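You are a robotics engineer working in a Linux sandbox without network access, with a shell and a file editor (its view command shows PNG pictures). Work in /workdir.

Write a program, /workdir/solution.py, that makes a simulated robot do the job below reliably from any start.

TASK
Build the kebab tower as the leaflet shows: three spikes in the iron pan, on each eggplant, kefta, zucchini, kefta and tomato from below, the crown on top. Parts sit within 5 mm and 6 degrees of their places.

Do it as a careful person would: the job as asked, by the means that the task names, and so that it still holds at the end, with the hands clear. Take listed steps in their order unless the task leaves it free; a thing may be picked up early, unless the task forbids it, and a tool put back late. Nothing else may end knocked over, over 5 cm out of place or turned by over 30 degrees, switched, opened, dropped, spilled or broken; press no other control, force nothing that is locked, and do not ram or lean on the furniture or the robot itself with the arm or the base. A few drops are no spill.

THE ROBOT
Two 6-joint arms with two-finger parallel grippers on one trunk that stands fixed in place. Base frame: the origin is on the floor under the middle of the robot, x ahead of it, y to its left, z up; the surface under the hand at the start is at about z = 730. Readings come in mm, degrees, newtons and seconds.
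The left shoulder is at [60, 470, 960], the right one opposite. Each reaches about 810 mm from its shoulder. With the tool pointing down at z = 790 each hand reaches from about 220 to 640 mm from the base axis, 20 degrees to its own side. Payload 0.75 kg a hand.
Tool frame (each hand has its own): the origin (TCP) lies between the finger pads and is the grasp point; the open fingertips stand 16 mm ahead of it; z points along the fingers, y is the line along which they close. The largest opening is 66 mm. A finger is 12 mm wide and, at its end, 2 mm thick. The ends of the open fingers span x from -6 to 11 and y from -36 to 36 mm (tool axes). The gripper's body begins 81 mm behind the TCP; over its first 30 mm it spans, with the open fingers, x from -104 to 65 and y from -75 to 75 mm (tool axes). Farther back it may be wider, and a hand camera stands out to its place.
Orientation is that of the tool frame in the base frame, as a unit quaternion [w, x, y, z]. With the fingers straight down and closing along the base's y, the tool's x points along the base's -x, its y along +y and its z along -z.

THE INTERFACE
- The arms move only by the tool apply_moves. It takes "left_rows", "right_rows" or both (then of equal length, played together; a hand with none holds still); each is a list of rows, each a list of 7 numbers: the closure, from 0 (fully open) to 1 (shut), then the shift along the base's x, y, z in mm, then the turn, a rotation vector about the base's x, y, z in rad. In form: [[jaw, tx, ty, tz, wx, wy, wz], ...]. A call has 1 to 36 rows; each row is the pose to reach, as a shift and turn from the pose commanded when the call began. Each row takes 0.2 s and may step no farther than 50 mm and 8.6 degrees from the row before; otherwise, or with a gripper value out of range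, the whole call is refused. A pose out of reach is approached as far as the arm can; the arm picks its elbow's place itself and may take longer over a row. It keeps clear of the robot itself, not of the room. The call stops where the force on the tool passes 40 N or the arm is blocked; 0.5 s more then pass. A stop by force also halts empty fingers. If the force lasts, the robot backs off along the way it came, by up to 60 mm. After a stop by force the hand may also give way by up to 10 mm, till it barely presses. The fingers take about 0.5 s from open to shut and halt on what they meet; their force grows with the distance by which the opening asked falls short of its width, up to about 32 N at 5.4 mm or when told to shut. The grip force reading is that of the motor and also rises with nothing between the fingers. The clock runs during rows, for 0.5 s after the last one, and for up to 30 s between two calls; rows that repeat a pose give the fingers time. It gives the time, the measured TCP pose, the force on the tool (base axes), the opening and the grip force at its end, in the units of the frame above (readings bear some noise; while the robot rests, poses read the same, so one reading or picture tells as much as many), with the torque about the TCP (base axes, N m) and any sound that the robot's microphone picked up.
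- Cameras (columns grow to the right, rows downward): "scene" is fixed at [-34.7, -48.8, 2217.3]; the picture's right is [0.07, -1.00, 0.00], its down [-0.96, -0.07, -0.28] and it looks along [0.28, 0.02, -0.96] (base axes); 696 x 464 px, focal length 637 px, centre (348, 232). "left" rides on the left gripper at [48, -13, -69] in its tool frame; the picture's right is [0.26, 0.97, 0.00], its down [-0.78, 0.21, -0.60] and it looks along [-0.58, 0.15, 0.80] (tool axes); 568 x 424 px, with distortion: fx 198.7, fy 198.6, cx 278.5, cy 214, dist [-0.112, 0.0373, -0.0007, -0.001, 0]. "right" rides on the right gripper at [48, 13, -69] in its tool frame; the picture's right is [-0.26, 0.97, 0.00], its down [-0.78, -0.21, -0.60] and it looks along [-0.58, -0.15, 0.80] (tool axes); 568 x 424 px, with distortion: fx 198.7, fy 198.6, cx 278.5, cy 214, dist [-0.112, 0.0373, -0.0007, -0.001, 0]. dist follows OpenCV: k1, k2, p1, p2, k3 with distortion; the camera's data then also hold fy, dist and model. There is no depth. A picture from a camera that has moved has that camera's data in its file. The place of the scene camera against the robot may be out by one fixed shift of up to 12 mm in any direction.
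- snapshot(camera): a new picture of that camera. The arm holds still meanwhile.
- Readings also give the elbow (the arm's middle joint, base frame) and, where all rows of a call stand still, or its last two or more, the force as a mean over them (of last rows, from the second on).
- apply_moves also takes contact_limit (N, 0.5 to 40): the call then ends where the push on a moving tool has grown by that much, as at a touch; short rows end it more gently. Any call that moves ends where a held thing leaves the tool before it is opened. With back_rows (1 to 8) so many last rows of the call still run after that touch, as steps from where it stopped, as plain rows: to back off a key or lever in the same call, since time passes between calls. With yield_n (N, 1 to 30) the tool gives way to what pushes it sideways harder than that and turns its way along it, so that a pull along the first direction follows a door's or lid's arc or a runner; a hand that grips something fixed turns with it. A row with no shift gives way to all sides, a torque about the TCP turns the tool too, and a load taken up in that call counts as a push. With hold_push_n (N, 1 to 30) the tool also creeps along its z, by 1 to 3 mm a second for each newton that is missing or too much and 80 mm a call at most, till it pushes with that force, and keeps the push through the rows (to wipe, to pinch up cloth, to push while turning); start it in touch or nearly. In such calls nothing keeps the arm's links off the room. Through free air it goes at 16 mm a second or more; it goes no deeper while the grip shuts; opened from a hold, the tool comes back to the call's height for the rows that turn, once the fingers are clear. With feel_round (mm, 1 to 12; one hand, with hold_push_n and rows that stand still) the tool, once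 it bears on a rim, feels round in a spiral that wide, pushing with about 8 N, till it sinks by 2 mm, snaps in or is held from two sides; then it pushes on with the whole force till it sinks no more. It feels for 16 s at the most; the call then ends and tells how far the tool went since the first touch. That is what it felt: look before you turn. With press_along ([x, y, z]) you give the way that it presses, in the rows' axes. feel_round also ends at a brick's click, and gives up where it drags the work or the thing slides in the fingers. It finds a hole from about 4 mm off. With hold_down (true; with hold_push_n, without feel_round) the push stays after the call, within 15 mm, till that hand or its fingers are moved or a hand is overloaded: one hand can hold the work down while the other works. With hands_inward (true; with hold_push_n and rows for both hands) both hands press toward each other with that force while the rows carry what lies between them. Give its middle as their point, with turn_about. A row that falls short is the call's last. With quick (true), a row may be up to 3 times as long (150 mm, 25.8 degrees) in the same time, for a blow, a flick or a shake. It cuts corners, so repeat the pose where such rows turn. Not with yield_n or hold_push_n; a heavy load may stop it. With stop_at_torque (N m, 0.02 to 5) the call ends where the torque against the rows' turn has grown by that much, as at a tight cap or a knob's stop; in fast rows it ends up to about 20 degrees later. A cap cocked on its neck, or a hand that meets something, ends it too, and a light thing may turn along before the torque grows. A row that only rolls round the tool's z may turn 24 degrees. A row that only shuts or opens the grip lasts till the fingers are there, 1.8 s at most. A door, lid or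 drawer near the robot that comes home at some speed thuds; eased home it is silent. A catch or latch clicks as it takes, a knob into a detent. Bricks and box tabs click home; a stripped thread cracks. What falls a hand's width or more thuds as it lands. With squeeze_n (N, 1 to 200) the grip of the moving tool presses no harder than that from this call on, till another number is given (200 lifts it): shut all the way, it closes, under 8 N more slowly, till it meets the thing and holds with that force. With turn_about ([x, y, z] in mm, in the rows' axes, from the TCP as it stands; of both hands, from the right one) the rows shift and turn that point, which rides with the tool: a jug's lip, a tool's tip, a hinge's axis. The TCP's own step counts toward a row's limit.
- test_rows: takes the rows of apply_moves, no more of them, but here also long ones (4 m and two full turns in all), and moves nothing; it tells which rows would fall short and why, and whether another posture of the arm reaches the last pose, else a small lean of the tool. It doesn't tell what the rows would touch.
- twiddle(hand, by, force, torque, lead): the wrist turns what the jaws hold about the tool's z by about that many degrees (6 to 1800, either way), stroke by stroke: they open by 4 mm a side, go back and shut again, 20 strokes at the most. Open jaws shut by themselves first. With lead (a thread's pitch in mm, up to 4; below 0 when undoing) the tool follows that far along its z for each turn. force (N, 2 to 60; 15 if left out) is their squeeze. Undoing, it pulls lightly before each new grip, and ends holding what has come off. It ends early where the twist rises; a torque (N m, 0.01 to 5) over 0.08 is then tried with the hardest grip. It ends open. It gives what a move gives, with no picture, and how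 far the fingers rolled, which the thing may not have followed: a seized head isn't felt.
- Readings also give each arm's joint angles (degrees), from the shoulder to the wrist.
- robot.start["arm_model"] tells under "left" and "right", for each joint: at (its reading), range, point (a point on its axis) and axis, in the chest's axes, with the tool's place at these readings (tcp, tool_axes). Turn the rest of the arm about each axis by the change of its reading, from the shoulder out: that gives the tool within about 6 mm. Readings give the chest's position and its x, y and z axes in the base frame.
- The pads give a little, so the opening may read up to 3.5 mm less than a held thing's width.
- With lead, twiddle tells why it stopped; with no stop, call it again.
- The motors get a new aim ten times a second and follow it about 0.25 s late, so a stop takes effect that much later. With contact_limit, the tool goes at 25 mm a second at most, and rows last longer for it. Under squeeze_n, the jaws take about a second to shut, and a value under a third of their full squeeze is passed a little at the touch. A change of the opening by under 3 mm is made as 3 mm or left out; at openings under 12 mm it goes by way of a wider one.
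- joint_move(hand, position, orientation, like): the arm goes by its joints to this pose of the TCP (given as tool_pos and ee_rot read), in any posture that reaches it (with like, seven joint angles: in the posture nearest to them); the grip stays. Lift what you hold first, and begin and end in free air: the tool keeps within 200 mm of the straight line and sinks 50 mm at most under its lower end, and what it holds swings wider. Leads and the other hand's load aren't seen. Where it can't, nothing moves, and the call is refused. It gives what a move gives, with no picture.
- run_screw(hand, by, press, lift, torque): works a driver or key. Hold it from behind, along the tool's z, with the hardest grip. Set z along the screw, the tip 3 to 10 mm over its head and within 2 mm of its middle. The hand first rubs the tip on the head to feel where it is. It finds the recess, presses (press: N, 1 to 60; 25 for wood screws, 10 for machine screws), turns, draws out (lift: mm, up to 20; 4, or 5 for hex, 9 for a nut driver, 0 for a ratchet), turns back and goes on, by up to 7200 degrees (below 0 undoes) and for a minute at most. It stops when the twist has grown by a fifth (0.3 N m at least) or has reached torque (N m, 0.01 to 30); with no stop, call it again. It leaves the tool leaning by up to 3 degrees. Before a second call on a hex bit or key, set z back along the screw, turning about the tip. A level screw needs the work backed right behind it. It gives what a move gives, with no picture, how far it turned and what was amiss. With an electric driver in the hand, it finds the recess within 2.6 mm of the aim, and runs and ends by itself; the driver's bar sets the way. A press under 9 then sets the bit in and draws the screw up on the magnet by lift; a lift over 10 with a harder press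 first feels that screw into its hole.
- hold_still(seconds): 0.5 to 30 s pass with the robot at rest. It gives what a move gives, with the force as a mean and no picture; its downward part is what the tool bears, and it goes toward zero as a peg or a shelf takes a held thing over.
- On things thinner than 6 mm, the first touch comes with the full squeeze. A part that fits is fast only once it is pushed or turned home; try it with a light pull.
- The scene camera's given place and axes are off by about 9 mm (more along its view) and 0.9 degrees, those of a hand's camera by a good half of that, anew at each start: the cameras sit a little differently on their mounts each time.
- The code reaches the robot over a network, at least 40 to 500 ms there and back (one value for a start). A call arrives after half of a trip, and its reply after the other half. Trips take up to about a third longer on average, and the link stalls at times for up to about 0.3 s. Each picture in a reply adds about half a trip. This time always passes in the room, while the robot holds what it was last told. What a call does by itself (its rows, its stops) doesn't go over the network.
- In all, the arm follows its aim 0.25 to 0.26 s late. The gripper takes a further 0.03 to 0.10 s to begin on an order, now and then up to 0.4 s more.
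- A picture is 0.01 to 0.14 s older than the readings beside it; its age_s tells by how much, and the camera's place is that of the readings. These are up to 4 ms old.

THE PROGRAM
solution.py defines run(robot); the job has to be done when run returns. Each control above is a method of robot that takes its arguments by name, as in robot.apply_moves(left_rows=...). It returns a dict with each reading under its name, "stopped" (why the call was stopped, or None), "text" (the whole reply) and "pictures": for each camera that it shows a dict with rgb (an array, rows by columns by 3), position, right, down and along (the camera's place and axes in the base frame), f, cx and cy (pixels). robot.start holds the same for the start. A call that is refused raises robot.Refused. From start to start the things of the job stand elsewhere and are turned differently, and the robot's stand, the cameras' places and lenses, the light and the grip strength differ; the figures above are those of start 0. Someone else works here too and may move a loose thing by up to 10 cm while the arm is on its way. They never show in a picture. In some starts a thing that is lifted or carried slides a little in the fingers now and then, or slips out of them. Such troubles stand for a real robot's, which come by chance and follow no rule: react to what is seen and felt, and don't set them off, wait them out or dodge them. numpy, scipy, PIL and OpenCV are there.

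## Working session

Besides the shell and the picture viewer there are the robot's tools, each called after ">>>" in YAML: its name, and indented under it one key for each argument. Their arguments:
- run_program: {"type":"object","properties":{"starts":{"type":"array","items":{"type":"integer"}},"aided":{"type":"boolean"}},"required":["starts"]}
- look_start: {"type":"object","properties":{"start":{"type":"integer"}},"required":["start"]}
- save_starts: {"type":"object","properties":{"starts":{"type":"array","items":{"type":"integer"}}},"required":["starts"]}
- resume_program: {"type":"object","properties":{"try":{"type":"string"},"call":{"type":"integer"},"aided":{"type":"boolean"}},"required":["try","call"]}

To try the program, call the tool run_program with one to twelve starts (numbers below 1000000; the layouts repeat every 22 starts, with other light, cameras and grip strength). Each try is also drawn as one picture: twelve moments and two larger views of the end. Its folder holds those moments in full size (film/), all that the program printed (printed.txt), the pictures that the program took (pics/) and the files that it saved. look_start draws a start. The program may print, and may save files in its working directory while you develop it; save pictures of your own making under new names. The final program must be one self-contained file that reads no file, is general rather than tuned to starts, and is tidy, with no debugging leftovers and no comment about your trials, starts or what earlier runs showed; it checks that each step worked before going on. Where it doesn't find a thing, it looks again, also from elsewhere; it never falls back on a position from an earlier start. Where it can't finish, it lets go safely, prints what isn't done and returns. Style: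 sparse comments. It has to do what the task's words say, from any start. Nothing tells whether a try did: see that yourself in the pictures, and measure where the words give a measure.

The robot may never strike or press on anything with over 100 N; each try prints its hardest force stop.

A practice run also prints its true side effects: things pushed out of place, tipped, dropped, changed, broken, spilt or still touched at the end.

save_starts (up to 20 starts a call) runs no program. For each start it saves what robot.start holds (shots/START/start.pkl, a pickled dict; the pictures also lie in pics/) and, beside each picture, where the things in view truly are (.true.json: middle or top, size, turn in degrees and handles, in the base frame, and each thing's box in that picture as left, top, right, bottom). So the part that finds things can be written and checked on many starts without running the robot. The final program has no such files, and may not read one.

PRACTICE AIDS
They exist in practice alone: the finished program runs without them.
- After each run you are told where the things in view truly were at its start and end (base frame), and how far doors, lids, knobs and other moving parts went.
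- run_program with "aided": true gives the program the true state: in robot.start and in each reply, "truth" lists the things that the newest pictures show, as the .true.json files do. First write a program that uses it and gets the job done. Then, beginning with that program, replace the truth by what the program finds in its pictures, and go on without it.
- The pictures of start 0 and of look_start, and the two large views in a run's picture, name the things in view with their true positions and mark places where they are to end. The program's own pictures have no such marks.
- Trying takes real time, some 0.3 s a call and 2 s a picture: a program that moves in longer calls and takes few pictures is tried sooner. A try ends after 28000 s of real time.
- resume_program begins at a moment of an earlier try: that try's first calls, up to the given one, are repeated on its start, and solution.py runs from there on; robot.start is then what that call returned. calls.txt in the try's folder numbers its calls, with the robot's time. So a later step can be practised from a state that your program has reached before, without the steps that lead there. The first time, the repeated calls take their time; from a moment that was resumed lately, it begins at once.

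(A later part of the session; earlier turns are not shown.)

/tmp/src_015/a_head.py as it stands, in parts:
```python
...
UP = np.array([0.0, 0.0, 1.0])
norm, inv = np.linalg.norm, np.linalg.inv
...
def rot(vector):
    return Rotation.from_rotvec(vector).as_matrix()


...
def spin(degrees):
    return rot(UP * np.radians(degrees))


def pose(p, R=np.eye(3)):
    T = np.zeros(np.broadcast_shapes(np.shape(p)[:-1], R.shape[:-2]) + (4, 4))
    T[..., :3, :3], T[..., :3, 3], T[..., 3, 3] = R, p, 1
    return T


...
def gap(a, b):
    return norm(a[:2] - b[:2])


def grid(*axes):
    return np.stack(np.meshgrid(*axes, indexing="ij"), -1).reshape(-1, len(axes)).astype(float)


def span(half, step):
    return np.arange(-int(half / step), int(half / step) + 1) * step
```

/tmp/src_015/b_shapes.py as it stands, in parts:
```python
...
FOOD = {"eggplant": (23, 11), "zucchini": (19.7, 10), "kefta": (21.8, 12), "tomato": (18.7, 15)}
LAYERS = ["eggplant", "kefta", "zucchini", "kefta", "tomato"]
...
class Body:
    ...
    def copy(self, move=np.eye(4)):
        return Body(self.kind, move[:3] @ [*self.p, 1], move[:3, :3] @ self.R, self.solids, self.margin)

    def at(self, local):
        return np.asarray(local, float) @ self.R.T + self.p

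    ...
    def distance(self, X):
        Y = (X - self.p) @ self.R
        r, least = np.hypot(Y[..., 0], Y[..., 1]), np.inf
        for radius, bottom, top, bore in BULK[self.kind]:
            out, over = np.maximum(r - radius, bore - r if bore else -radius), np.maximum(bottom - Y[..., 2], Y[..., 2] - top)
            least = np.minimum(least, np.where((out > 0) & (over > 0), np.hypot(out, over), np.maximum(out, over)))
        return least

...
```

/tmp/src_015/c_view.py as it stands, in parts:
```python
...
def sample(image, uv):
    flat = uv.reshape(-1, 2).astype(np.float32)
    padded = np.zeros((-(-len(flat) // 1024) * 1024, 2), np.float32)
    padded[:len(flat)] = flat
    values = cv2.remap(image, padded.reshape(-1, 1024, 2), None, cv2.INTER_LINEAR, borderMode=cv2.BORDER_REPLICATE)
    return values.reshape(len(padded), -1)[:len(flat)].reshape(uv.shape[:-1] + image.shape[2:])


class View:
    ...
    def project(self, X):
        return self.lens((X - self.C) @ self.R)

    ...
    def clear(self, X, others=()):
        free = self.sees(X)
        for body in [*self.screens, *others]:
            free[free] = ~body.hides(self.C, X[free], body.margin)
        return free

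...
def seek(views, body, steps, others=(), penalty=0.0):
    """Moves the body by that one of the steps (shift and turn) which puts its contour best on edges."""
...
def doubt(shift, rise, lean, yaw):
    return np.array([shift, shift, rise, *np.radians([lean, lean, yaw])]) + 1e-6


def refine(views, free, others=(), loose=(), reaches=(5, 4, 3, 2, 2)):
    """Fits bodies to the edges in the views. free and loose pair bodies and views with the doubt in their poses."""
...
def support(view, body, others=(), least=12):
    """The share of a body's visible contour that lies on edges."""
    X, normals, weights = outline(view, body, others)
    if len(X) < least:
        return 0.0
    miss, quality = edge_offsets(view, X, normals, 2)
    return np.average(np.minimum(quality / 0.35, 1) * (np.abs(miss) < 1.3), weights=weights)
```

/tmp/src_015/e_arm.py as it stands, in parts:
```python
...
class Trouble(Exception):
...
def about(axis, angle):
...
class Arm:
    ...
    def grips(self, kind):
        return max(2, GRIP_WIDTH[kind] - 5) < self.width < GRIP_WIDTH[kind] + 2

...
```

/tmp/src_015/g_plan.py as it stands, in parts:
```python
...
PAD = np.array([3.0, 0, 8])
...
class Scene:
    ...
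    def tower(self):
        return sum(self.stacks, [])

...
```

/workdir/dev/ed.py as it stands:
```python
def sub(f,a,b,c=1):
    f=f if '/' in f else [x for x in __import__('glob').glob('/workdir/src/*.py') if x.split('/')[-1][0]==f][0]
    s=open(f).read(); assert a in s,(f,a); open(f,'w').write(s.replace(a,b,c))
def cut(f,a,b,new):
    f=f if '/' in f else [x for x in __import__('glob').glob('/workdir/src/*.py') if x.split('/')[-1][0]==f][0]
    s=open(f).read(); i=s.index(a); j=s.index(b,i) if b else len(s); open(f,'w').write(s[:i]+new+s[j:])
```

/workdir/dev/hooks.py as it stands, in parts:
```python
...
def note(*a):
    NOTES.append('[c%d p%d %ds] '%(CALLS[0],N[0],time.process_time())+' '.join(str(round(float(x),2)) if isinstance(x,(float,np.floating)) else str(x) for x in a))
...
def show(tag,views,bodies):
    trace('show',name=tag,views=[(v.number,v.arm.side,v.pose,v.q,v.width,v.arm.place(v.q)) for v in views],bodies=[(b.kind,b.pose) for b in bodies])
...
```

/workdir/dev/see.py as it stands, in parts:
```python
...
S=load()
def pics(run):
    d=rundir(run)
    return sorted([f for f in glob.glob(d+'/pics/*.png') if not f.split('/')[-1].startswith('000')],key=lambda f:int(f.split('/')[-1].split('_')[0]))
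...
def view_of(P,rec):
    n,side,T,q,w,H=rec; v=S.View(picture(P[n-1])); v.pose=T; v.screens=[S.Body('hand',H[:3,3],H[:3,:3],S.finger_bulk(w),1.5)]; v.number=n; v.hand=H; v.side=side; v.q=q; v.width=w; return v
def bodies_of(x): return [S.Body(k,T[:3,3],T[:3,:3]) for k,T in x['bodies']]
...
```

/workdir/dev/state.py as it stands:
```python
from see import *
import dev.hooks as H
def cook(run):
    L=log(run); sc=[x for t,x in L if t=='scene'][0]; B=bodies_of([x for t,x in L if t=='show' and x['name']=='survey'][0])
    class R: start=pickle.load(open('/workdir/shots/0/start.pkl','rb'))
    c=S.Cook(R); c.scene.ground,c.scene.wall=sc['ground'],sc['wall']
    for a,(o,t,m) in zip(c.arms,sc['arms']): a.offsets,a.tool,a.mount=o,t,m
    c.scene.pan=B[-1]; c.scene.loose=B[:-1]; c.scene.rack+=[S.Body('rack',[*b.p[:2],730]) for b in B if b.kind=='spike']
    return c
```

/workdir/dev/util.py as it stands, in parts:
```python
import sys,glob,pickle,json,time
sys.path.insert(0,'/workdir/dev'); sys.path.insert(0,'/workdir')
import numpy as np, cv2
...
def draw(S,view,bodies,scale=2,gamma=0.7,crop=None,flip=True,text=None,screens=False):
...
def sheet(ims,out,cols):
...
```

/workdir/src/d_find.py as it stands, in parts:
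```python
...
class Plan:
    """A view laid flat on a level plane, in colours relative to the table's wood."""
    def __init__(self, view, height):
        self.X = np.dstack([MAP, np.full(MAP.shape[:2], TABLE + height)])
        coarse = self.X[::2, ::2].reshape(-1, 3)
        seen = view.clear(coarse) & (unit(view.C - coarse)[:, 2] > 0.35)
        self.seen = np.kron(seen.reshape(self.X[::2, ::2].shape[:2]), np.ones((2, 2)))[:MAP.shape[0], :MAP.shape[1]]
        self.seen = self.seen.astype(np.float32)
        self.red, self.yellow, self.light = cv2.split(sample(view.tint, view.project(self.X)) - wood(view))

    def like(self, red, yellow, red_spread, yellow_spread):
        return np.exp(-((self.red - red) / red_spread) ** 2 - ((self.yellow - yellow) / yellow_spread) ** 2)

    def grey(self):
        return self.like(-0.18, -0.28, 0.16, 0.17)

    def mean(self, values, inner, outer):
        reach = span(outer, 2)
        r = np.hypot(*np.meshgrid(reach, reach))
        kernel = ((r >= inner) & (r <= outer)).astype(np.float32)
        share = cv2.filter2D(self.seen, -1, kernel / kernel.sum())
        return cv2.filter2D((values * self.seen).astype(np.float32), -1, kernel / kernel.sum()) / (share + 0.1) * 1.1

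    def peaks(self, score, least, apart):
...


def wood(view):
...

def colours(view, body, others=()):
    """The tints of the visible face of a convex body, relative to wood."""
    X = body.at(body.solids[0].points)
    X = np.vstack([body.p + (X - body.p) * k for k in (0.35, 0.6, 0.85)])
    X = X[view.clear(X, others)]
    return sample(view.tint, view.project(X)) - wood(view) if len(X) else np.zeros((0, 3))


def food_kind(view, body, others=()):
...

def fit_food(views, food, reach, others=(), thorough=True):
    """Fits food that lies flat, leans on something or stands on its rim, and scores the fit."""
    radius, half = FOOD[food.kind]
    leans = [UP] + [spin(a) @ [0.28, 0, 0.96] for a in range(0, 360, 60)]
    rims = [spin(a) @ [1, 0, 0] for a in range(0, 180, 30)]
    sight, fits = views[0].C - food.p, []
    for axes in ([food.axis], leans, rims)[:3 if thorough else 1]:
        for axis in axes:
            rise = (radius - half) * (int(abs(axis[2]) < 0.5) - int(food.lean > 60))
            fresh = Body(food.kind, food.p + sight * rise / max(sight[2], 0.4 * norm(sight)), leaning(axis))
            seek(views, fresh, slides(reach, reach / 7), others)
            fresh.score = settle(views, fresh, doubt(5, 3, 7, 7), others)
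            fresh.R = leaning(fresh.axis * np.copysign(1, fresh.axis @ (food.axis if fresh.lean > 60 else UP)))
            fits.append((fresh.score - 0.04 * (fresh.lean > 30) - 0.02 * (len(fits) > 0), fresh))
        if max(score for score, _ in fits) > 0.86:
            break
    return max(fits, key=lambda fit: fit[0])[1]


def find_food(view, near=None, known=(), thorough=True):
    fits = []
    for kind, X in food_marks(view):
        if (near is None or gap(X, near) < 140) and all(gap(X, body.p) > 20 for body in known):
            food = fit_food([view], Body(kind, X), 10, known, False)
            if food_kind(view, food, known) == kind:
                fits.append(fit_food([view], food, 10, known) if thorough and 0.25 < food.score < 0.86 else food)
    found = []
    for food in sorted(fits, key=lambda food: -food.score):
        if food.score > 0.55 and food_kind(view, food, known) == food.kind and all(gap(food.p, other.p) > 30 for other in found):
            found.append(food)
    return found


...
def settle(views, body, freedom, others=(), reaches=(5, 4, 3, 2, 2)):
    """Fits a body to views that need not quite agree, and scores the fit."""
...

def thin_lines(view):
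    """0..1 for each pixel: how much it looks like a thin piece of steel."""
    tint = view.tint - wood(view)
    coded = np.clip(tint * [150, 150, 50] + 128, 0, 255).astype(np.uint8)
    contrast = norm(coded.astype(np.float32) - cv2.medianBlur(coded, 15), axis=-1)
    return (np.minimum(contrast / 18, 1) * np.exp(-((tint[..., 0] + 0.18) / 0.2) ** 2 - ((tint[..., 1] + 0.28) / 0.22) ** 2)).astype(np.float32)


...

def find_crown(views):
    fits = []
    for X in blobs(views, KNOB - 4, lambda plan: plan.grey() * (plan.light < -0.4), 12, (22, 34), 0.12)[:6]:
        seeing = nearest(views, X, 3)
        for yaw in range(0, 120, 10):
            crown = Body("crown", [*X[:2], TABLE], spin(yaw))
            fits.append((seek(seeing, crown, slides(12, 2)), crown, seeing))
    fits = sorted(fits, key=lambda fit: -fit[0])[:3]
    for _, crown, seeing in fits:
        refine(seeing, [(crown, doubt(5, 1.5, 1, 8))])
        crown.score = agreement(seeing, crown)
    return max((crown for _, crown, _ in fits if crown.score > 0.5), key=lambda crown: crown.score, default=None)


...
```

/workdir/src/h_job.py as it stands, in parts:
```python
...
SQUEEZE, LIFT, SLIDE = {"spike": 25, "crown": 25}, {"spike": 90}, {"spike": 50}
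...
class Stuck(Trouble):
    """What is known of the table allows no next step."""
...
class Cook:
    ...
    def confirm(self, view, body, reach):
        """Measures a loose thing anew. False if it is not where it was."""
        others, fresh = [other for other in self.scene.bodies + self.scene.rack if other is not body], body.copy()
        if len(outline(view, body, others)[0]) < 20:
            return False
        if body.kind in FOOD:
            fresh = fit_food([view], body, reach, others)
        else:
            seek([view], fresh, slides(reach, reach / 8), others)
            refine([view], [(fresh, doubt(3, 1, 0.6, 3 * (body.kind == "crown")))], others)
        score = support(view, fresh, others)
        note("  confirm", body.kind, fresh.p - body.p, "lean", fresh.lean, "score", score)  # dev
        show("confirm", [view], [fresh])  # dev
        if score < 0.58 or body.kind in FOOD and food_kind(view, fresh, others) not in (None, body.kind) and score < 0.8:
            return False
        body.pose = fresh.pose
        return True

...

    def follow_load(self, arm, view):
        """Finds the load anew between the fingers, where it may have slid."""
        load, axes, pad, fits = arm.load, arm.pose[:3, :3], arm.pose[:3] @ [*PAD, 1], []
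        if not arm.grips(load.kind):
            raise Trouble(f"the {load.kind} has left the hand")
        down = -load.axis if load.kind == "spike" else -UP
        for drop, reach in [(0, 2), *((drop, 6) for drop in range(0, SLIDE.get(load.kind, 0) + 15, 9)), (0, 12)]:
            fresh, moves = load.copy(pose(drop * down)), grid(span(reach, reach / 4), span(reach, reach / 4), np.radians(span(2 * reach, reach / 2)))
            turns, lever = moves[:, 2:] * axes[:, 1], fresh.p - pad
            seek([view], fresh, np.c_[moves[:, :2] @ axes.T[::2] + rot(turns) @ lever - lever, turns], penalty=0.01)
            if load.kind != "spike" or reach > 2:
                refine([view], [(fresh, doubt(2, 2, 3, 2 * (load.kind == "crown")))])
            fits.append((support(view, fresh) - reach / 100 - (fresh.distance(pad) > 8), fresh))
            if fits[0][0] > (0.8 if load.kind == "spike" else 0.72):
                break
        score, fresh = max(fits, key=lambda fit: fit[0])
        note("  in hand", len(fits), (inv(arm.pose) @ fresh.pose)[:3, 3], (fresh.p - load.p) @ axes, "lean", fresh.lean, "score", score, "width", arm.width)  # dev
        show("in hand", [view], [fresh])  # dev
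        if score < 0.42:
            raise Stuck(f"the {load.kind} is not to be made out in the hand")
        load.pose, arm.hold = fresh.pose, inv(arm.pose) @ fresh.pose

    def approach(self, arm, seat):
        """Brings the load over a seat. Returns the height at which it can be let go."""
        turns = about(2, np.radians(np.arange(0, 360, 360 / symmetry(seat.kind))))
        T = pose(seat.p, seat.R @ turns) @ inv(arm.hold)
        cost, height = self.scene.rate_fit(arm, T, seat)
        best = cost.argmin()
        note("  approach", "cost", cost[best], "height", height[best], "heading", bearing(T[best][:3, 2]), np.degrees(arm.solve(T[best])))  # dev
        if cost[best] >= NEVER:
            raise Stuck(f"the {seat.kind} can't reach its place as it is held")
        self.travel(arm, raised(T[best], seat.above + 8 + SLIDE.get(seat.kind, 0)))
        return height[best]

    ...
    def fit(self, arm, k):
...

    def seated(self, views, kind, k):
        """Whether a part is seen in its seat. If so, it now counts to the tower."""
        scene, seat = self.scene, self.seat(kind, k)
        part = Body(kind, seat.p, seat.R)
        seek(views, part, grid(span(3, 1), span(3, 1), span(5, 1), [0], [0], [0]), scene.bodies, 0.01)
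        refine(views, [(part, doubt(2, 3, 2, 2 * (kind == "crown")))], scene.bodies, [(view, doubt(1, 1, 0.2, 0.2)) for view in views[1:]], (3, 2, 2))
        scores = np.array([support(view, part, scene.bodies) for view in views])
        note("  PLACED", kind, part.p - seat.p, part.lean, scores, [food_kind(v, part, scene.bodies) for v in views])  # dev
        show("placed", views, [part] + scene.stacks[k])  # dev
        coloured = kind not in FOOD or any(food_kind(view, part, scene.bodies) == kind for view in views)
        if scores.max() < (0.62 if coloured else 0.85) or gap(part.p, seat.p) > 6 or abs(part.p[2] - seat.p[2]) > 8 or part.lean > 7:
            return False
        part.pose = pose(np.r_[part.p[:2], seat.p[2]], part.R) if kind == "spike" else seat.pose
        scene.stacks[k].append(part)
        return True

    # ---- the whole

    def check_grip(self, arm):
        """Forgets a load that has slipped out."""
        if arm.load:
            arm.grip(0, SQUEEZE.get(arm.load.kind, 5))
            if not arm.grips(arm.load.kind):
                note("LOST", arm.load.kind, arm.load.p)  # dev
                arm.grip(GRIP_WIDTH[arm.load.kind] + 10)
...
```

```bash
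cd /workdir && cat > /tmp/e2.py <<'EOF'
import sys; sys.path.insert(0,'/workdir/dev')
from ed import *
cut('d','        self.red, self.yellow, self.light = ','    def mean(self','''        self.red, self.yellow, self.light = cv2.split(sample(view.tint, view.project(self.X)) - wood(view))

    def grey(self):
        return np.exp(-((self.red + 0.18) / 0.16) ** 2 - ((self.yellow + 0.28) / 0.17) ** 2)

''')
cut('d','def colours(view','def fit_food','''def likeness(red, yellow, light):
    """For each food, 0..1: how much these tints, taken relative to wood, are those of its flesh or skin."""
    def like(own_red, own_yellow, red_spread, yellow_spread):
        return np.exp(-((red - own_red) / red_spread) ** 2 - ((yellow - own_yellow) / yellow_spread) ** 2)

    return {
        "eggplant": np.maximum(like(-0.13, -0.08, 0.07, 0.13), (light < -0.4) * like(0.1, -0.52, 0.22, 0.25)),
        "zucchini": np.maximum(like(-0.23, -0.01, 0.07, 0.14), (red < -0.15) * (yellow > np.maximum(red + 0.25, -0.15))),
        "kefta": like(0.3, -0.12, 0.19, 0.15) * (light > -1.2),
        "tomato": np.clip((red - 0.4) / 0.2, 0, 1) * (yellow > -0.3),
    }


def looks_right(views, food, others=()):
    """Whether the colours are this food's in at least half of the views that show it."""
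    X = food.at(np.vstack([food.solids[0].points * k for k in (0.35, 0.6, 0.85)]))
    votes = []
    for view in views:
        seen = X[view.clear(X, others)]
        if len(seen) >= 20:
            shares = {kind: mark.mean() for kind, mark in likeness(*(sample(view.tint, view.project(seen)) - wood(view)).T).items()}
            votes.append(shares[food.kind] >= max(0.24, *shares.values()))
    return 2 * sum(votes) >= max(len(votes), 1)


def food_marks(view):
    plan, found = Plan(view, 14), []
    for kind, mark in likeness(plan.red, plan.yellow, plan.light).items():
        radius = FOOD[kind][0]
        score = plan.mean(mark, 0, 0.85 * radius) - plan.mean(mark, 1.5 * radius, 2 * radius)
        found += [(kind, X) for X in plan.peaks(score, 0.25, 21)[:12]]
    return found


''')
sub('d','if food_kind(view, food, known) == kind:','if looks_right([view], food, known):')
sub('d','food_kind(view, food, known) == food.kind and','looks_right([view], food, known) and')
sub('h','if score < 0.58 or body.kind in FOOD and food_kind(view, fresh, others) not in (None, body.kind) and score < 0.8:','if score < 0.58 or body.kind in FOOD and score < 0.8 and not looks_right([view], fresh, others):')
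# the seat test
cut('h','    def seated(self','    # ---- the whole','''    def seated(self, views, kind, k):
        """Whether a part is seen in its seat. If so, it now counts to the tower."""
        scene, seat = self.scene, self.seat(kind, k)
        part = Body(kind, seat.p, seat.R)
        if kind in FOOD:
            there = looks_right(views, part, scene.bodies)
        else:
            seek(views, part, grid(span(3, 1), span(3, 1), span(5, 1), [0], [0], [0]), scene.bodies, 0.01)
            there = settle(views, part, doubt(2, 3, 2, 2), scene.bodies, (3, 2, 2)) > 0.62
            there = there and gap(part.p, seat.p) < 6 and abs(part.p[2] - seat.p[2]) < 6 and part.lean < 7
        note("  PLACED", kind, there, part.p - seat.p, part.lean, np.array([support(view, part, scene.bodies) for view in views]))  # dev
        show("placed", views, [part] + scene.stacks[k])  # dev
        if there:
            part.p[2] = seat.p[2]
            scene.stacks[k].append(part)
        return there

''')
EOF
python3 /tmp/e2.py; grep -n "food_kind\|colours\|\.like(" src/*.py; cat > dev/t26.py <<'EOF'
from state import *
res=[]
def shares(v,food,others):
    X=food.at(np.vstack([food.solids[0].points*k for k in (.35,.6,.85)])); X=X[v.clear(X,others)]
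    if len(X)<20: return np.nan
    s={k:m.mean() for k,m in S.likeness(*(S.sample(v.tint,v.project(X))-S.wood(v)).T).items()}; return s[food.kind]
for run in sorted(d.split('/')[-1] for p in sys.argv[1:] for d in glob.glob(f'/workdir/runs/{p}*')):
    P=pics(run); tower={}; pan=cook(run).scene.pan
    for t,x in log(run):
        if t!='show' or x['name']!='placed' or len(x['views'])!=2: continue
        B=bodies_of(x); V=[view_of(P,r) for r in x['views']]; V[1].screens+=V[0].screens
        if B[0].kind=='crown': continue
        spike=B[1] if len(B)>1 else B[0]; key=min([k for k in tower if S.gap(np.array(k),spike.p)<30] or [tuple(spike.p)]); n=len(B)-2
        rest=sum([v for k,v in tower.items() if k!=key],[])
        def seat(n): 
            z=S.COLLAR+sum(2*S.FOOD[k][1] for k in S.LAYERS[:n])+S.FOOD[S.LAYERS[n]][1]; return S.Body(S.LAYERS[n],spike.at([0,0,z]),spike.R)
        if n>=0 and S.LAYERS[n]!=B[0].kind: continue
        now=B[1:]+[seat(n)] if n>=0 else [spike]
        for truth,m,others in ((1,n,B[1:]+rest),(0,n+1,now+rest)):
            if m>4 or m<0: continue
            part=seat(m); res.append((run,x['views'][0][0],truth,part.kind,S.looks_right(V,part,others),[shares(v,part,others) for v in V]))
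        tower[key]=now
import collections
print(collections.Counter((r[2],r[3],bool(r[4])) for r in res))
for r in res:
    if bool(r[2])!=r[4] or (np.nanmax(r[5])<.5 if r[2] else np.nanmax(r[5]+[0])>.15): print(r[:5],np.array(r[5]))
EOF
(python3 dev/t26.py 014 > /tmp/o1.txt 2>&1 &); python3 dev/t26.py 015; sleep 5; cat /tmp/o1.txt
```

```text
src/d_find.py:8:    """A view laid flat on a level plane, in colours relative to the table's wood."""
src/d_find.py:54:    """Whether the colours are this food's in at least half of the views that show it."""
Counter({(0, 'kefta', False): 41, (1, 'kefta', True): 39, (1, 'eggplant', True): 21, (0, 'zucchini', False): 21, (1, 'zucchini', True): 20, (0, 'eggplant', False): 18, (0, 'tomato', False): 18, (1, 'tomato', True): 15, (0, 'eggplant', True): 6})
('015_start11', 26, 0, 'eggplant', np.False_) [0.17 0.1 ]
('015_start13', 26, 0, 'eggplant', np.True_) [0.37 0.12]
('015_start13', 79, 0, 'eggplant', np.True_) [0.27 0.11]
('015_start15', 24, 0, 'eggplant', np.False_) [0.23 0.1 ]
('015_start15', 35, 0, 'eggplant', np.True_) [0.31 0.15]
('015_start15', 48, 0, 'eggplant', np.True_) [0.29 0.09]
('015_start17', 37, 0, 'eggplant', np.False_) [0.18 0.13]
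('015_start17', 50, 0, 'eggplant', np.False_) [0.19 0.1 ]
('015_start18', 24, 0, 'eggplant', np.False_) [0.18 0.1 ]
('015_start19', 43, 0, 'eggplant', np.True_) [0.24 0.06]
('015_start19', 54, 0, 'eggplant', np.True_) [0.28 0.18]
Counter({(0, 'kefta', False): 38, (1, 'kefta', True): 33, (1, 'eggplant', True): 20, (0, 'zucchini', False): 18, (1, 'zucchini', True): 18, (0, 'eggplant', False): 17, (0, 'tomato', False): 15, (1, 'tomato', True): 12, (0, 'eggplant', True): 4})
('014_start11', 24, 0, 'eggplant', np.False_) [0.18 0.11]
('014_start12', 22, 0, 'eggplant', np.True_) [0.28 0.11]
('014_start15', 22, 0, 'eggplant', np.True_) [0.29 0.12]
('014_start15', 35, 0, 'eggplant', np.True_) [0.3  0.16]
('014_start15', 48, 0, 'eggplant', np.True_) [0.29 0.1 ]
('014_start8', 33, 0, 'eggplant', np.False_) [0.14 0.17]
('014_start9', 39, 0, 'eggplant', np.False_) [0.07 0.15]
```

```bash
cd /workdir && cat > /tmp/e3.py <<'EOF'
import sys; sys.path.insert(0,'/workdir/dev')
from ed import *
sub('d','def looks_right(views, food, others=()):','def looks_right(views, food, others=(), least=0.24):')
sub('d','max(0.24, *shares.values())','max(least, *shares.values())')
sub('h','there = looks_right(views, part, scene.bodies)','there = looks_right(views, part, scene.bodies, 0.44)')
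cut('d','def thin_lines','def find_crown','''def changes(old, new, X):
    """0..1 for each point of a map: how surely the new view shows something there that the old one does not."""
    before, after = (sample(view.tint, view.project(X)) for view in (old, new))
    excess = np.maximum(after - cv2.dilate(before, None), cv2.erode(before, None) - after)
    return np.minimum(norm(np.maximum(excess, 0) * [10, 10, 3], axis=-1), 1)


def find_fallen_spike(earlier, views, others=()):
    """A spike that has come to lie on the table, or on something low, since the earlier views from the same places."""
    heights, total, count = np.arange(4, 47, 6), 0, 0.3
    for old, view in zip(earlier, views):
        plan = Plan(view, 0)
        close = plan.seen * np.minimum(1, (350 / norm(plan.X - view.C, axis=-1)) ** 4)
        total, count = total + close * np.array([changes(old, view, plan.X + h * UP) for h in heights]), count + close
    volume, cells, lines = (total / count).astype(np.float32), np.arange(-40, 41), []
    for yaw in range(0, 360, 3):
        along, across = np.abs((grid(2 * cells, 2 * cells, [0]) @ spin(yaw) + [[0, 0, 0]]).T[:2].reshape(2, 81, 81))
        lines.append(0)
    return None


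''')
cut('h','    def follow_load(self','    def approach(self','''    def follow_load(self, arm, view):
        """Finds the load anew between the fingers, where it may have slid or swung."""
        load, axes, pad, fits = arm.load, arm.pose[:3, :3], arm.pose[:3] @ [*PAD, 1], []
        if not arm.grips(load.kind):
            raise Trouble(f"the {load.kind} has left the hand")
        thin = load.kind == "spike"
        down, ways = (-load.axis, [load.axis]) if thin else (-UP, axes.T[::2])
        for drop, reach in [(0, 2), *((drop, 6) for drop in range(0, SLIDE.get(load.kind, 0) + 15, 9)), (0, 12)]:
            fresh, moves = load.copy(pose(drop * down)), grid(*[span(reach, reach / 4)] * len(ways), span(2 * reach, 1 if thin else reach / 2))
            turns, lever = np.radians(moves[:, -1:]) * axes[:, 1], fresh.p - pad
            shifts = (rot(turns) @ (lever + moves[:, :-1] @ ways)[..., None])[..., 0] - lever
            seek([view], fresh, np.c_[shifts, turns], penalty=0.003 if thin else 0.01)
            if not thin:
                refine([view], [(fresh, doubt(2, 2, 3, 2 * (load.kind == "crown")))])
            fits.append((support(view, fresh) - reach / (50 if thin else 100) - (fresh.distance(pad) > 8), fresh))
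            if fits[0][0] > (0.78 if thin else 0.72):
                break
        score, fresh = max(fits, key=lambda fit: fit[0])
        note("  in hand", len(fits), (inv(arm.pose) @ fresh.pose)[:3, 3], (fresh.p - load.p) @ axes, "lean", fresh.lean, "score", score, "width", arm.width)  # dev
        show("in hand", [view], [fresh])  # dev
        if score < 0.4:
            raise Stuck(f"the {load.kind} is not to be made out in the hand")
        load.pose, arm.hold = fresh.pose, inv(arm.pose) @ fresh.pose

''')
EOF
python3 /tmp/e3.py; cat > dev/t25.py <<'EOF'
# offline: follow_load for spikes, each view started from the logged hold before it
from state import *
S.show=lambda *a:0
for run in sorted(d.split('/')[-1] for p in sys.argv[1:] for d in glob.glob(f'/workdir/runs/{p}*')):
    c=cook(run); P=pics(run); sh=[x for t,x in log(run) if t=='show']; out=[]; h=None
    for a,x in zip(sh,sh[1:]):
        if x['name']=='in hand' and x['bodies'][0][0]=='spike':
            v=view_of(P,x['views'][0]); arm=c.arms[v.side=='right']; arm.q=v.q; arm.width=v.width; logged=np.linalg.inv(arm.pose)@bodies_of(x)[0].pose
            if a['name']=='confirm':
                b=bodies_of(a)[0]; b.p=b.p+[0,0,90 if run>='015' else 45]; h=np.linalg.inv(arm.pose)@b.pose; h[1,3]-=(h@[0,0,85 if run>='015' else 115,1])[1]; out.append('\n   |')
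            b=S.Body('spike',[0,0,0]); b.pose=arm.pose@h; arm.load,arm.hold=b,h; H.NOTES.clear(); p0=b.p.copy(); R0=b.R.copy()
            try: c.follow_load(arm,v)
            except S.Trouble as e: out.append('STUCK')
            n=H.NOTES[-1]; h=arm.hold
            out.append('p%d n%s s%s d%.0f t%.0f (%.1f)'%(v.number,n.split('in hand ')[1].split()[0],n.split('score ')[1].split()[0],(b.p-p0)@b.axis,np.degrees(S.norm(b.axis-R0[:,2])),S.norm(h[:3,3]-logged[:3,3])))
    print(run,' '.join(out)[:1500])
EOF
python3 dev/t25.py 015
```

```text
015_start10 
   | p17 n1 s0.83 d1 t1 (2.2) p18 n10 s0.78 d1 t0 (1.6) p20 n1 s0.83 d-2 t1 (0.5) p22 n10 s0.78 d2 t2 (3.9) 
   | p28 n1 s0.83 d1 t2 (3.1) p29 n10 s0.77 d0 t0 (4.0) p31 n10 s0.73 d-1 t0 (3.3) p33 n10 s0.72 d2 t0 (4.3) 
   | p39 n1 s0.83 d1 t0 (1.3) p40 n10 s0.76 d0 t0 (2.6) p42 n1 s0.83 d0 t0 (2.9) p44 n10 s0.76 d0 t0 (2.2)
015_start11 
   | p17 n10 s0.72 d-1 t2 (2.5) p18 n10 s0.69 d0 t0 (3.3) p20 n10 s0.69 d0 t0 (2.0) p22 n10 s0.65 d1 t1 (0.8) p24 n10 s0.68 d1 t0 (1.4) 
   | p30 n10 s0.76 d1 t2 (3.4) p31 n1 s0.83 d-2 t0 (2.6) p33 n10 s0.77 d-1 t1 (1.1) p35 n1 s0.8 d-1 t0 (1.3) 
   | p41 n10 s0.77 d-3 t1 (3.0) p42 n1 s0.86 d1 t1 (1.2) p44 n1 s0.79 d0 t0 (1.0) p46 n1 s0.81 d-1 t0 (1.9)
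015_start13 
   | p17 n1 s0.84 d1 t1 (1.0) p18 n10 s0.66 d0 t0 (1.0) p20 n10 s0.66 d0 t0 (3.6) p22 n10 s0.65 d0 t0 (6.3) p24 n10 s0.72 d0 t0 (5.9) 
   | p44 n1 s0.79 d-2 t1 (3.0) p45 n10 s0.72 d1 t0 (3.1) p47 n10 s0.74 d1 t2 (1.7) p49 n10 s0.77 d0 t0 (1.3) p51 n10 s0.76 d-1 t1 (0.6) 
   | p72 n10 s0.71 d-1 t0 (2.4) p73 n10 s0.64 d0 t0 (1.6) p75 n10 s0.71 d1 t1 (1.0) p77 n10 s0.71 d-1 t0 (1.6)
015_start15 
   | p17 n10 s0.75 d2 t0 (1.0) p18 n10 s0.67 d1 t0 (6.1) p20 n10 s0.76 d0 t0 (5.2) p22 n10 s0.76 d0 t0 (4.5) 
   | p28 n1 s0.8 d-1 t0 (0.5) p29 n10 s0.73 d-1 t1 (1.7) p31 n10 s0.77 d-0 t0 (1.5) p33 n10 s0.72 d0 t0 (0.9) 
   | p39 n1 s0.81 d1 t3 (2.3) p40 n10 s0.7 d-1 t2 (0.9) p42 n1 s0.8 d-1 t1 (1.0) p44 n10 s0.76 d0 t0 (0.6) p46 n1 s0.8 d-1 t0 (0.4)
015_start16 
   | p41 n10 s0.74 d-1 t0 (0.9) p42 n1 s0.88 d0 t1 (0.9) p44 n1 s0.87 d0 t0 (0.4) p46 n1 s0.87 d1 t0 (0.7) 
   | p52 n10 s0.72 d-1 t0 (2.8) p53 n1 s0.85 d1 t1 (4.4) p55 n1 s0.81 d1 t0 (3.3) p57 n1 s0.81 d-1 t0 (3.2) 
   | p63 n1 s0.8 d-1 t0 (0.5) p64 n1 s0.79 d0 t0 (0.4) p66 n1 s0.8 d0 t0 (0.8) p68 n1 s0.83 d-0 t1 (1.2)
015_start17 
   | p17 n1 s0.82 d-1 t0 (0.5) p18 n1 s0.87 d0 t0 (0.5) p20 n1 s0.84 d1 t1 (1.6) p22 n1 s0.85 d-1 t1 (1.2) p24 n10 s0.76 d0 t0 (1.3) 
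   | p30 n1 s0.84 d-0 t2 (1.7) p31 n10 s0.76 d1 t0 (1.1) p33 n10 s0.75 d1 t2 (4.4) p35 n10 s0.75 d0 t0 (5.4) 
   | p41 n1 s0.85 d0 t2 (1.0) p42 n1 s0.8 d0 t0 (0.7) p44 n10 s0.74 d0 t0 (1.9) p46 n10 s0.76 d0 t0 (1.9) p48 n10 s0.76 d1 t0 (2.4)
015_start18 
   | p17 n10 s0.72 d-2 t0 (1.0) p18 n1 s0.83 d2 t1 (1.5) p20 n1 s0.83 d1 t1 (3.6) p22 n10 s0.74 d0 t0 (3.6) 
   | p28 n1 s0.83 d-1 t0 (1.2) p29 n1 s0.84 d1 t0 (1.1) p31 n1 s0.8 d-1 t0 (0.5) p33 n10 s0.73 d0 t0 (0.7) 
   | p39 n1 s0.86 d0 t1 (1.2) p40 n10 s0.77 d0 t0 (1.0) p42 n10 s0.76 d1 t1 (3.1) p44 n1 s0.8 d1 t1 (5.0)
015_start19 
   | p36 n10 s0.76 d-0 t1 (1.0) p37 n10 s0.7 d1 t1 (1.8) p39 n10 s0.77 d-1 t1 (1.5) p41 n10 s0.74 d-0 t0 (1.6) 
   | p47 n1 s0.79 d-0 t0 (2.7) p48 n10 s0.69 d1 t1 (4.9) p50 n10 s0.68 d0 t0 (4.9) p52 n10 s0.71 d1 t0 (4.5) 
   | p58 n1 s0.85 d1 t1 (1.6) p59 n10 s0.69 d-2 t1 (5.5) p61 n10 s0.77 d0 t0 (5.3) p63 n1 s0.8 d-2 t1 (3.1)
```

```bash
cd /workdir && cat > dev/t32.py <<'EOF'
# offline: does follow_load find a spike that has slid / swung? start from a displaced belief
from state import *
S.show=lambda *a:0; res=[]; rng=np.random.default_rng(0); ims=[]
for run in sorted(d.split('/')[-1] for p in sys.argv[1:] for d in glob.glob(f'/workdir/runs/{p}*')):
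    c=cook(run); P=pics(run); sh=[x for t,x in log(run) if t=='show']
    for a,x in zip(sh,sh[1:]):
        if x['name']=='in hand' and x['bodies'][0][0]=='spike':
            v=view_of(P,x['views'][0]); arm=c.arms[v.side=='right']; arm.q=v.q; arm.width=v.width
            if a['name']=='confirm':
                b=bodies_of(a)[0]; b.p=b.p+[0,0,90]; h=np.linalg.inv(arm.pose)@b.pose; h[1,3]-=(h@[0,0,85,1])[1]; k=0
            k+=1
            if k>2: continue
            def go(h):
                b=S.Body('spike',[0,0,0]); b.pose=arm.pose@h; arm.load,arm.hold=b,h
                try: c.follow_load(arm,v)
                except S.Trouble as e: pass
                return arm.hold
            h=go(h); row=[]
            if len(ims)<8 and rng.random()<.3: ims.append(draw(S,v,[arm.load],1.5,.7,crop=(arm.load.at([0,0,50]),100),text=f'p{v.number}'))
            for d,t in ((4,0),(8,0),(15,0),(30,0),(45,0),(0,6),(0,-12),(20,5)):
                Rt=S.about(1,np.radians(t)); g=S.pose(S.PAD-Rt@S.PAD,Rt)@h@S.pose([0,0,d]); row.append(S.norm(go(g)[:3,3]-h[:3,3]))
            res.append(row)
res=np.array(res); print(len(res),(res>3).sum(0),np.median(res,0),res.max(0))
sheet(ims,'a',4)
EOF
time python3 dev/t32.py 015
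```

```text
48 [23 13  6  6 11 31  8 11] [2.89 1.77 0.   0.   0.   3.47 0.   1.58] [8.07 8.41 8.41 8.41 8.41 6.33 9.62 9.8 ]
real	0m33.117s
user	0m32.383s
sys	0m0.305s
```

View /workdir/v/a.png

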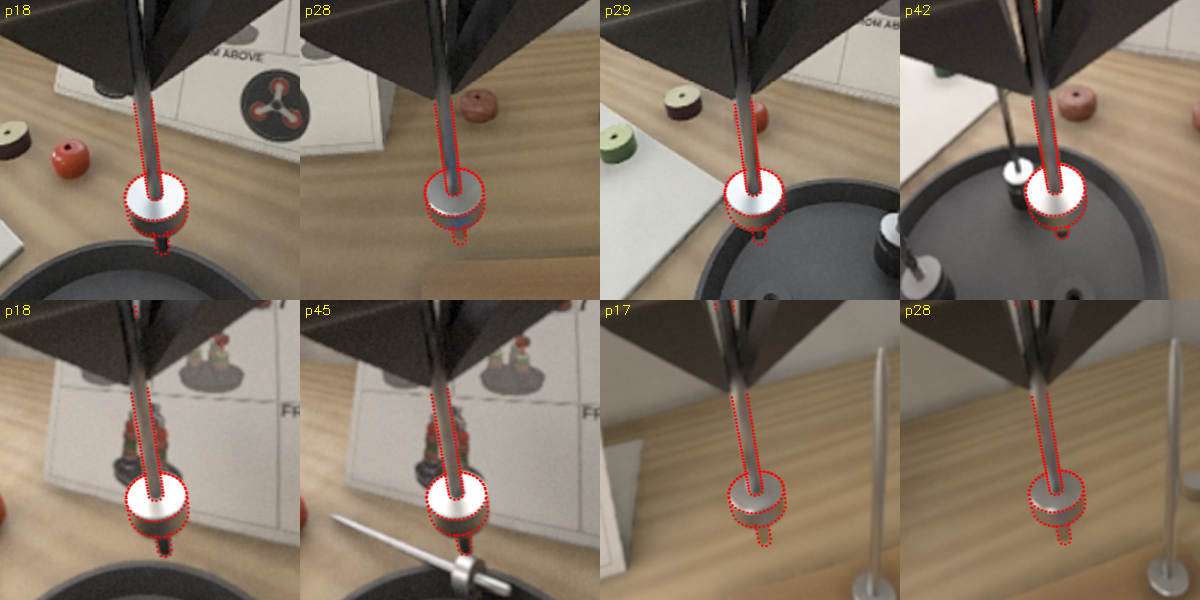

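```bash
cd /workdir && cat > /tmp/e4.py <<'EOF'
import sys; sys.path.insert(0,'/workdir/dev')
from ed import *
cut('h','        thin = load.kind == "spike"','        score, fresh = max(fits','''        thin = load.kind == "spike"
        down, ways = (-load.axis, [load.axis]) if thin else (-UP, axes.T[::2])
        for drop, reach in [(0, 2), *((drop, 6) for drop in range(0, SLIDE.get(load.kind, 0) + 15, 9)), (0, 12)]:
            swings = span(2 * reach, reach / 2) if not thin else span(24, 2) if reach == 12 else [0]
            fresh, moves = load.copy(pose(drop * down)), grid(*[span(reach, reach / (8 if thin else 4))] * len(ways), np.radians(swings))
            turns, lever = moves[:, -1:] * axes[:, 1], fresh.p - pad
            shifts = (rot(turns) @ (lever + moves[:, :-1] @ ways)[..., None])[..., 0] - lever
            seek([view], fresh, np.c_[shifts, turns], penalty=0.003 if thin else 0.01)
            refine([view], [(fresh, doubt(0.15, 0.15, 0.15, 0) if thin else doubt(2, 2, 3, 2 * (load.kind == "crown")))])
            fits.append((support(view, fresh) - reach / 100 - (fresh.distance(pad) > 8), fresh))
            if fits[0][0] > (0.85 if thin else 0.72):
                break
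''')
EOF
python3 /tmp/e4.py; time python3 dev/t32.py 015; python3 dev/t25.py 015_start10 015_start13 015_start19 014_start10 014_start13
```

```text
48 [ 0  0  0  0  0 11  9 48] [0.29 0.24 0.1  0.09 0.08 0.08 0.08 8.74] [ 2.68  1.98  1.52  0.8   0.76 10.23  4.26 10.17]
014_start10 
   | p17 n1 s0.88 d1 t0 (1.1) p18 n1 s0.9 d1 t0 (1.0) p20 n1 s0.87 d0 t0 (2.2) p22 n1 s0.86 d-0 t0 (2.8) 
   | p28 n10 s0.82 d0 t0 (1.3) p29 n1 s0.89 d1 t0 (1.9) p31 n1 s0.86 d-0 t0 (2.2) p33 n10 s0.81 d-1 t0 (1.8) 
   | p39 n1 s0.87 d-0 t0 (0.5) p40 n10 s0.77 d2 t0 (0.4) p42 n10 s0.82 d-0 t0 (1.0)
014_start13 
   | p17 n10 s0.84 d-23 t0 (22.6) p18 n10 s0.63 d1 t16 (34.8) p27 n10 s0.81 d-38 t0 (65.1) p36 n10 s0.83 d-1 t0 (63.9) p45 n10 s0.78 d1 t0 (62.5)
015_start10 
   | p17 n1 s0.87 d0 t0 (0.3) p18 n10 s0.83 d1 t0 (0.4) p20 n1 s0.86 d-1 t0 (0.2) p22 n10 s0.83 d1 t0 (0.7) 
   | p28 n10 s0.84 d-1 t0 (0.7) p29 n10 s0.84 d0 t0 (1.0) p31 n10 s0.82 d-0 t0 (0.6) p33 n10 s0.77 d0 t0 (0.2) 
   | p39 n1 s0.86 d0 t0 (1.3) p40 n10 s0.83 d0 t0 (3.0) p42 n10 s0.83 d0 t0 (3.1) p44 n10 s0.78 d-0 t0 (2.2)
015_start13 
   | p17 n10 s0.83 d2 t0 (0.6) p18 n10 s0.79 d1 t0 (1.5) p20 n10 s0.75 d-0 t0 (5.7) p22 n10 s0.78 d-0 t0 (8.1) p24 n10 s0.82 d0 t0 (8.0) 
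   | p44 n10 s0.82 d-1 t0 (1.0) p45 n10 s0.74 d0 t0 (1.2) p47 n10 s0.78 d-0 t0 (0.6) p49 n10 s0.76 d-1 t0 (0.7) p51 n10 s0.77 d0 t0 (1.0) 
   | p72 n10 s0.81 d-1 t0 (2.4) p73 n10 s0.82 d0 t0 (1.9) p75 n10 s0.79 d-0 t0 (1.7) p77 n10 s0.75 d0 t0 (2.9)
015_start19 
   | p36 n10 s0.75 d1 t0 (0.5) p37 n10 s0.77 d1 t0 (1.8) p39 n10 s0.78 d1 t0 (3.3) p41 n10 s0.77 d-0 t0 (4.1) 
   | p47 n10 s0.8 d-1 t0 (2.4) p48 n10 s0.73 d-0 t0 (2.5) p50 n10 s0.79 d1 t0 (3.2) p52 n10 s0.74 d0 t0 (2.7) 
   | p58 n10 s0.85 d-1 t0 (0.8) p59 n10 s0.76 d-0 t0 (5.2) p61 n10 s0.82 d0 t0 (4.9) p63 n10 s0.83 d0 t0 (4.7)
real	1m15.250s
user	1m14.781s
sys	0m0.357s
```

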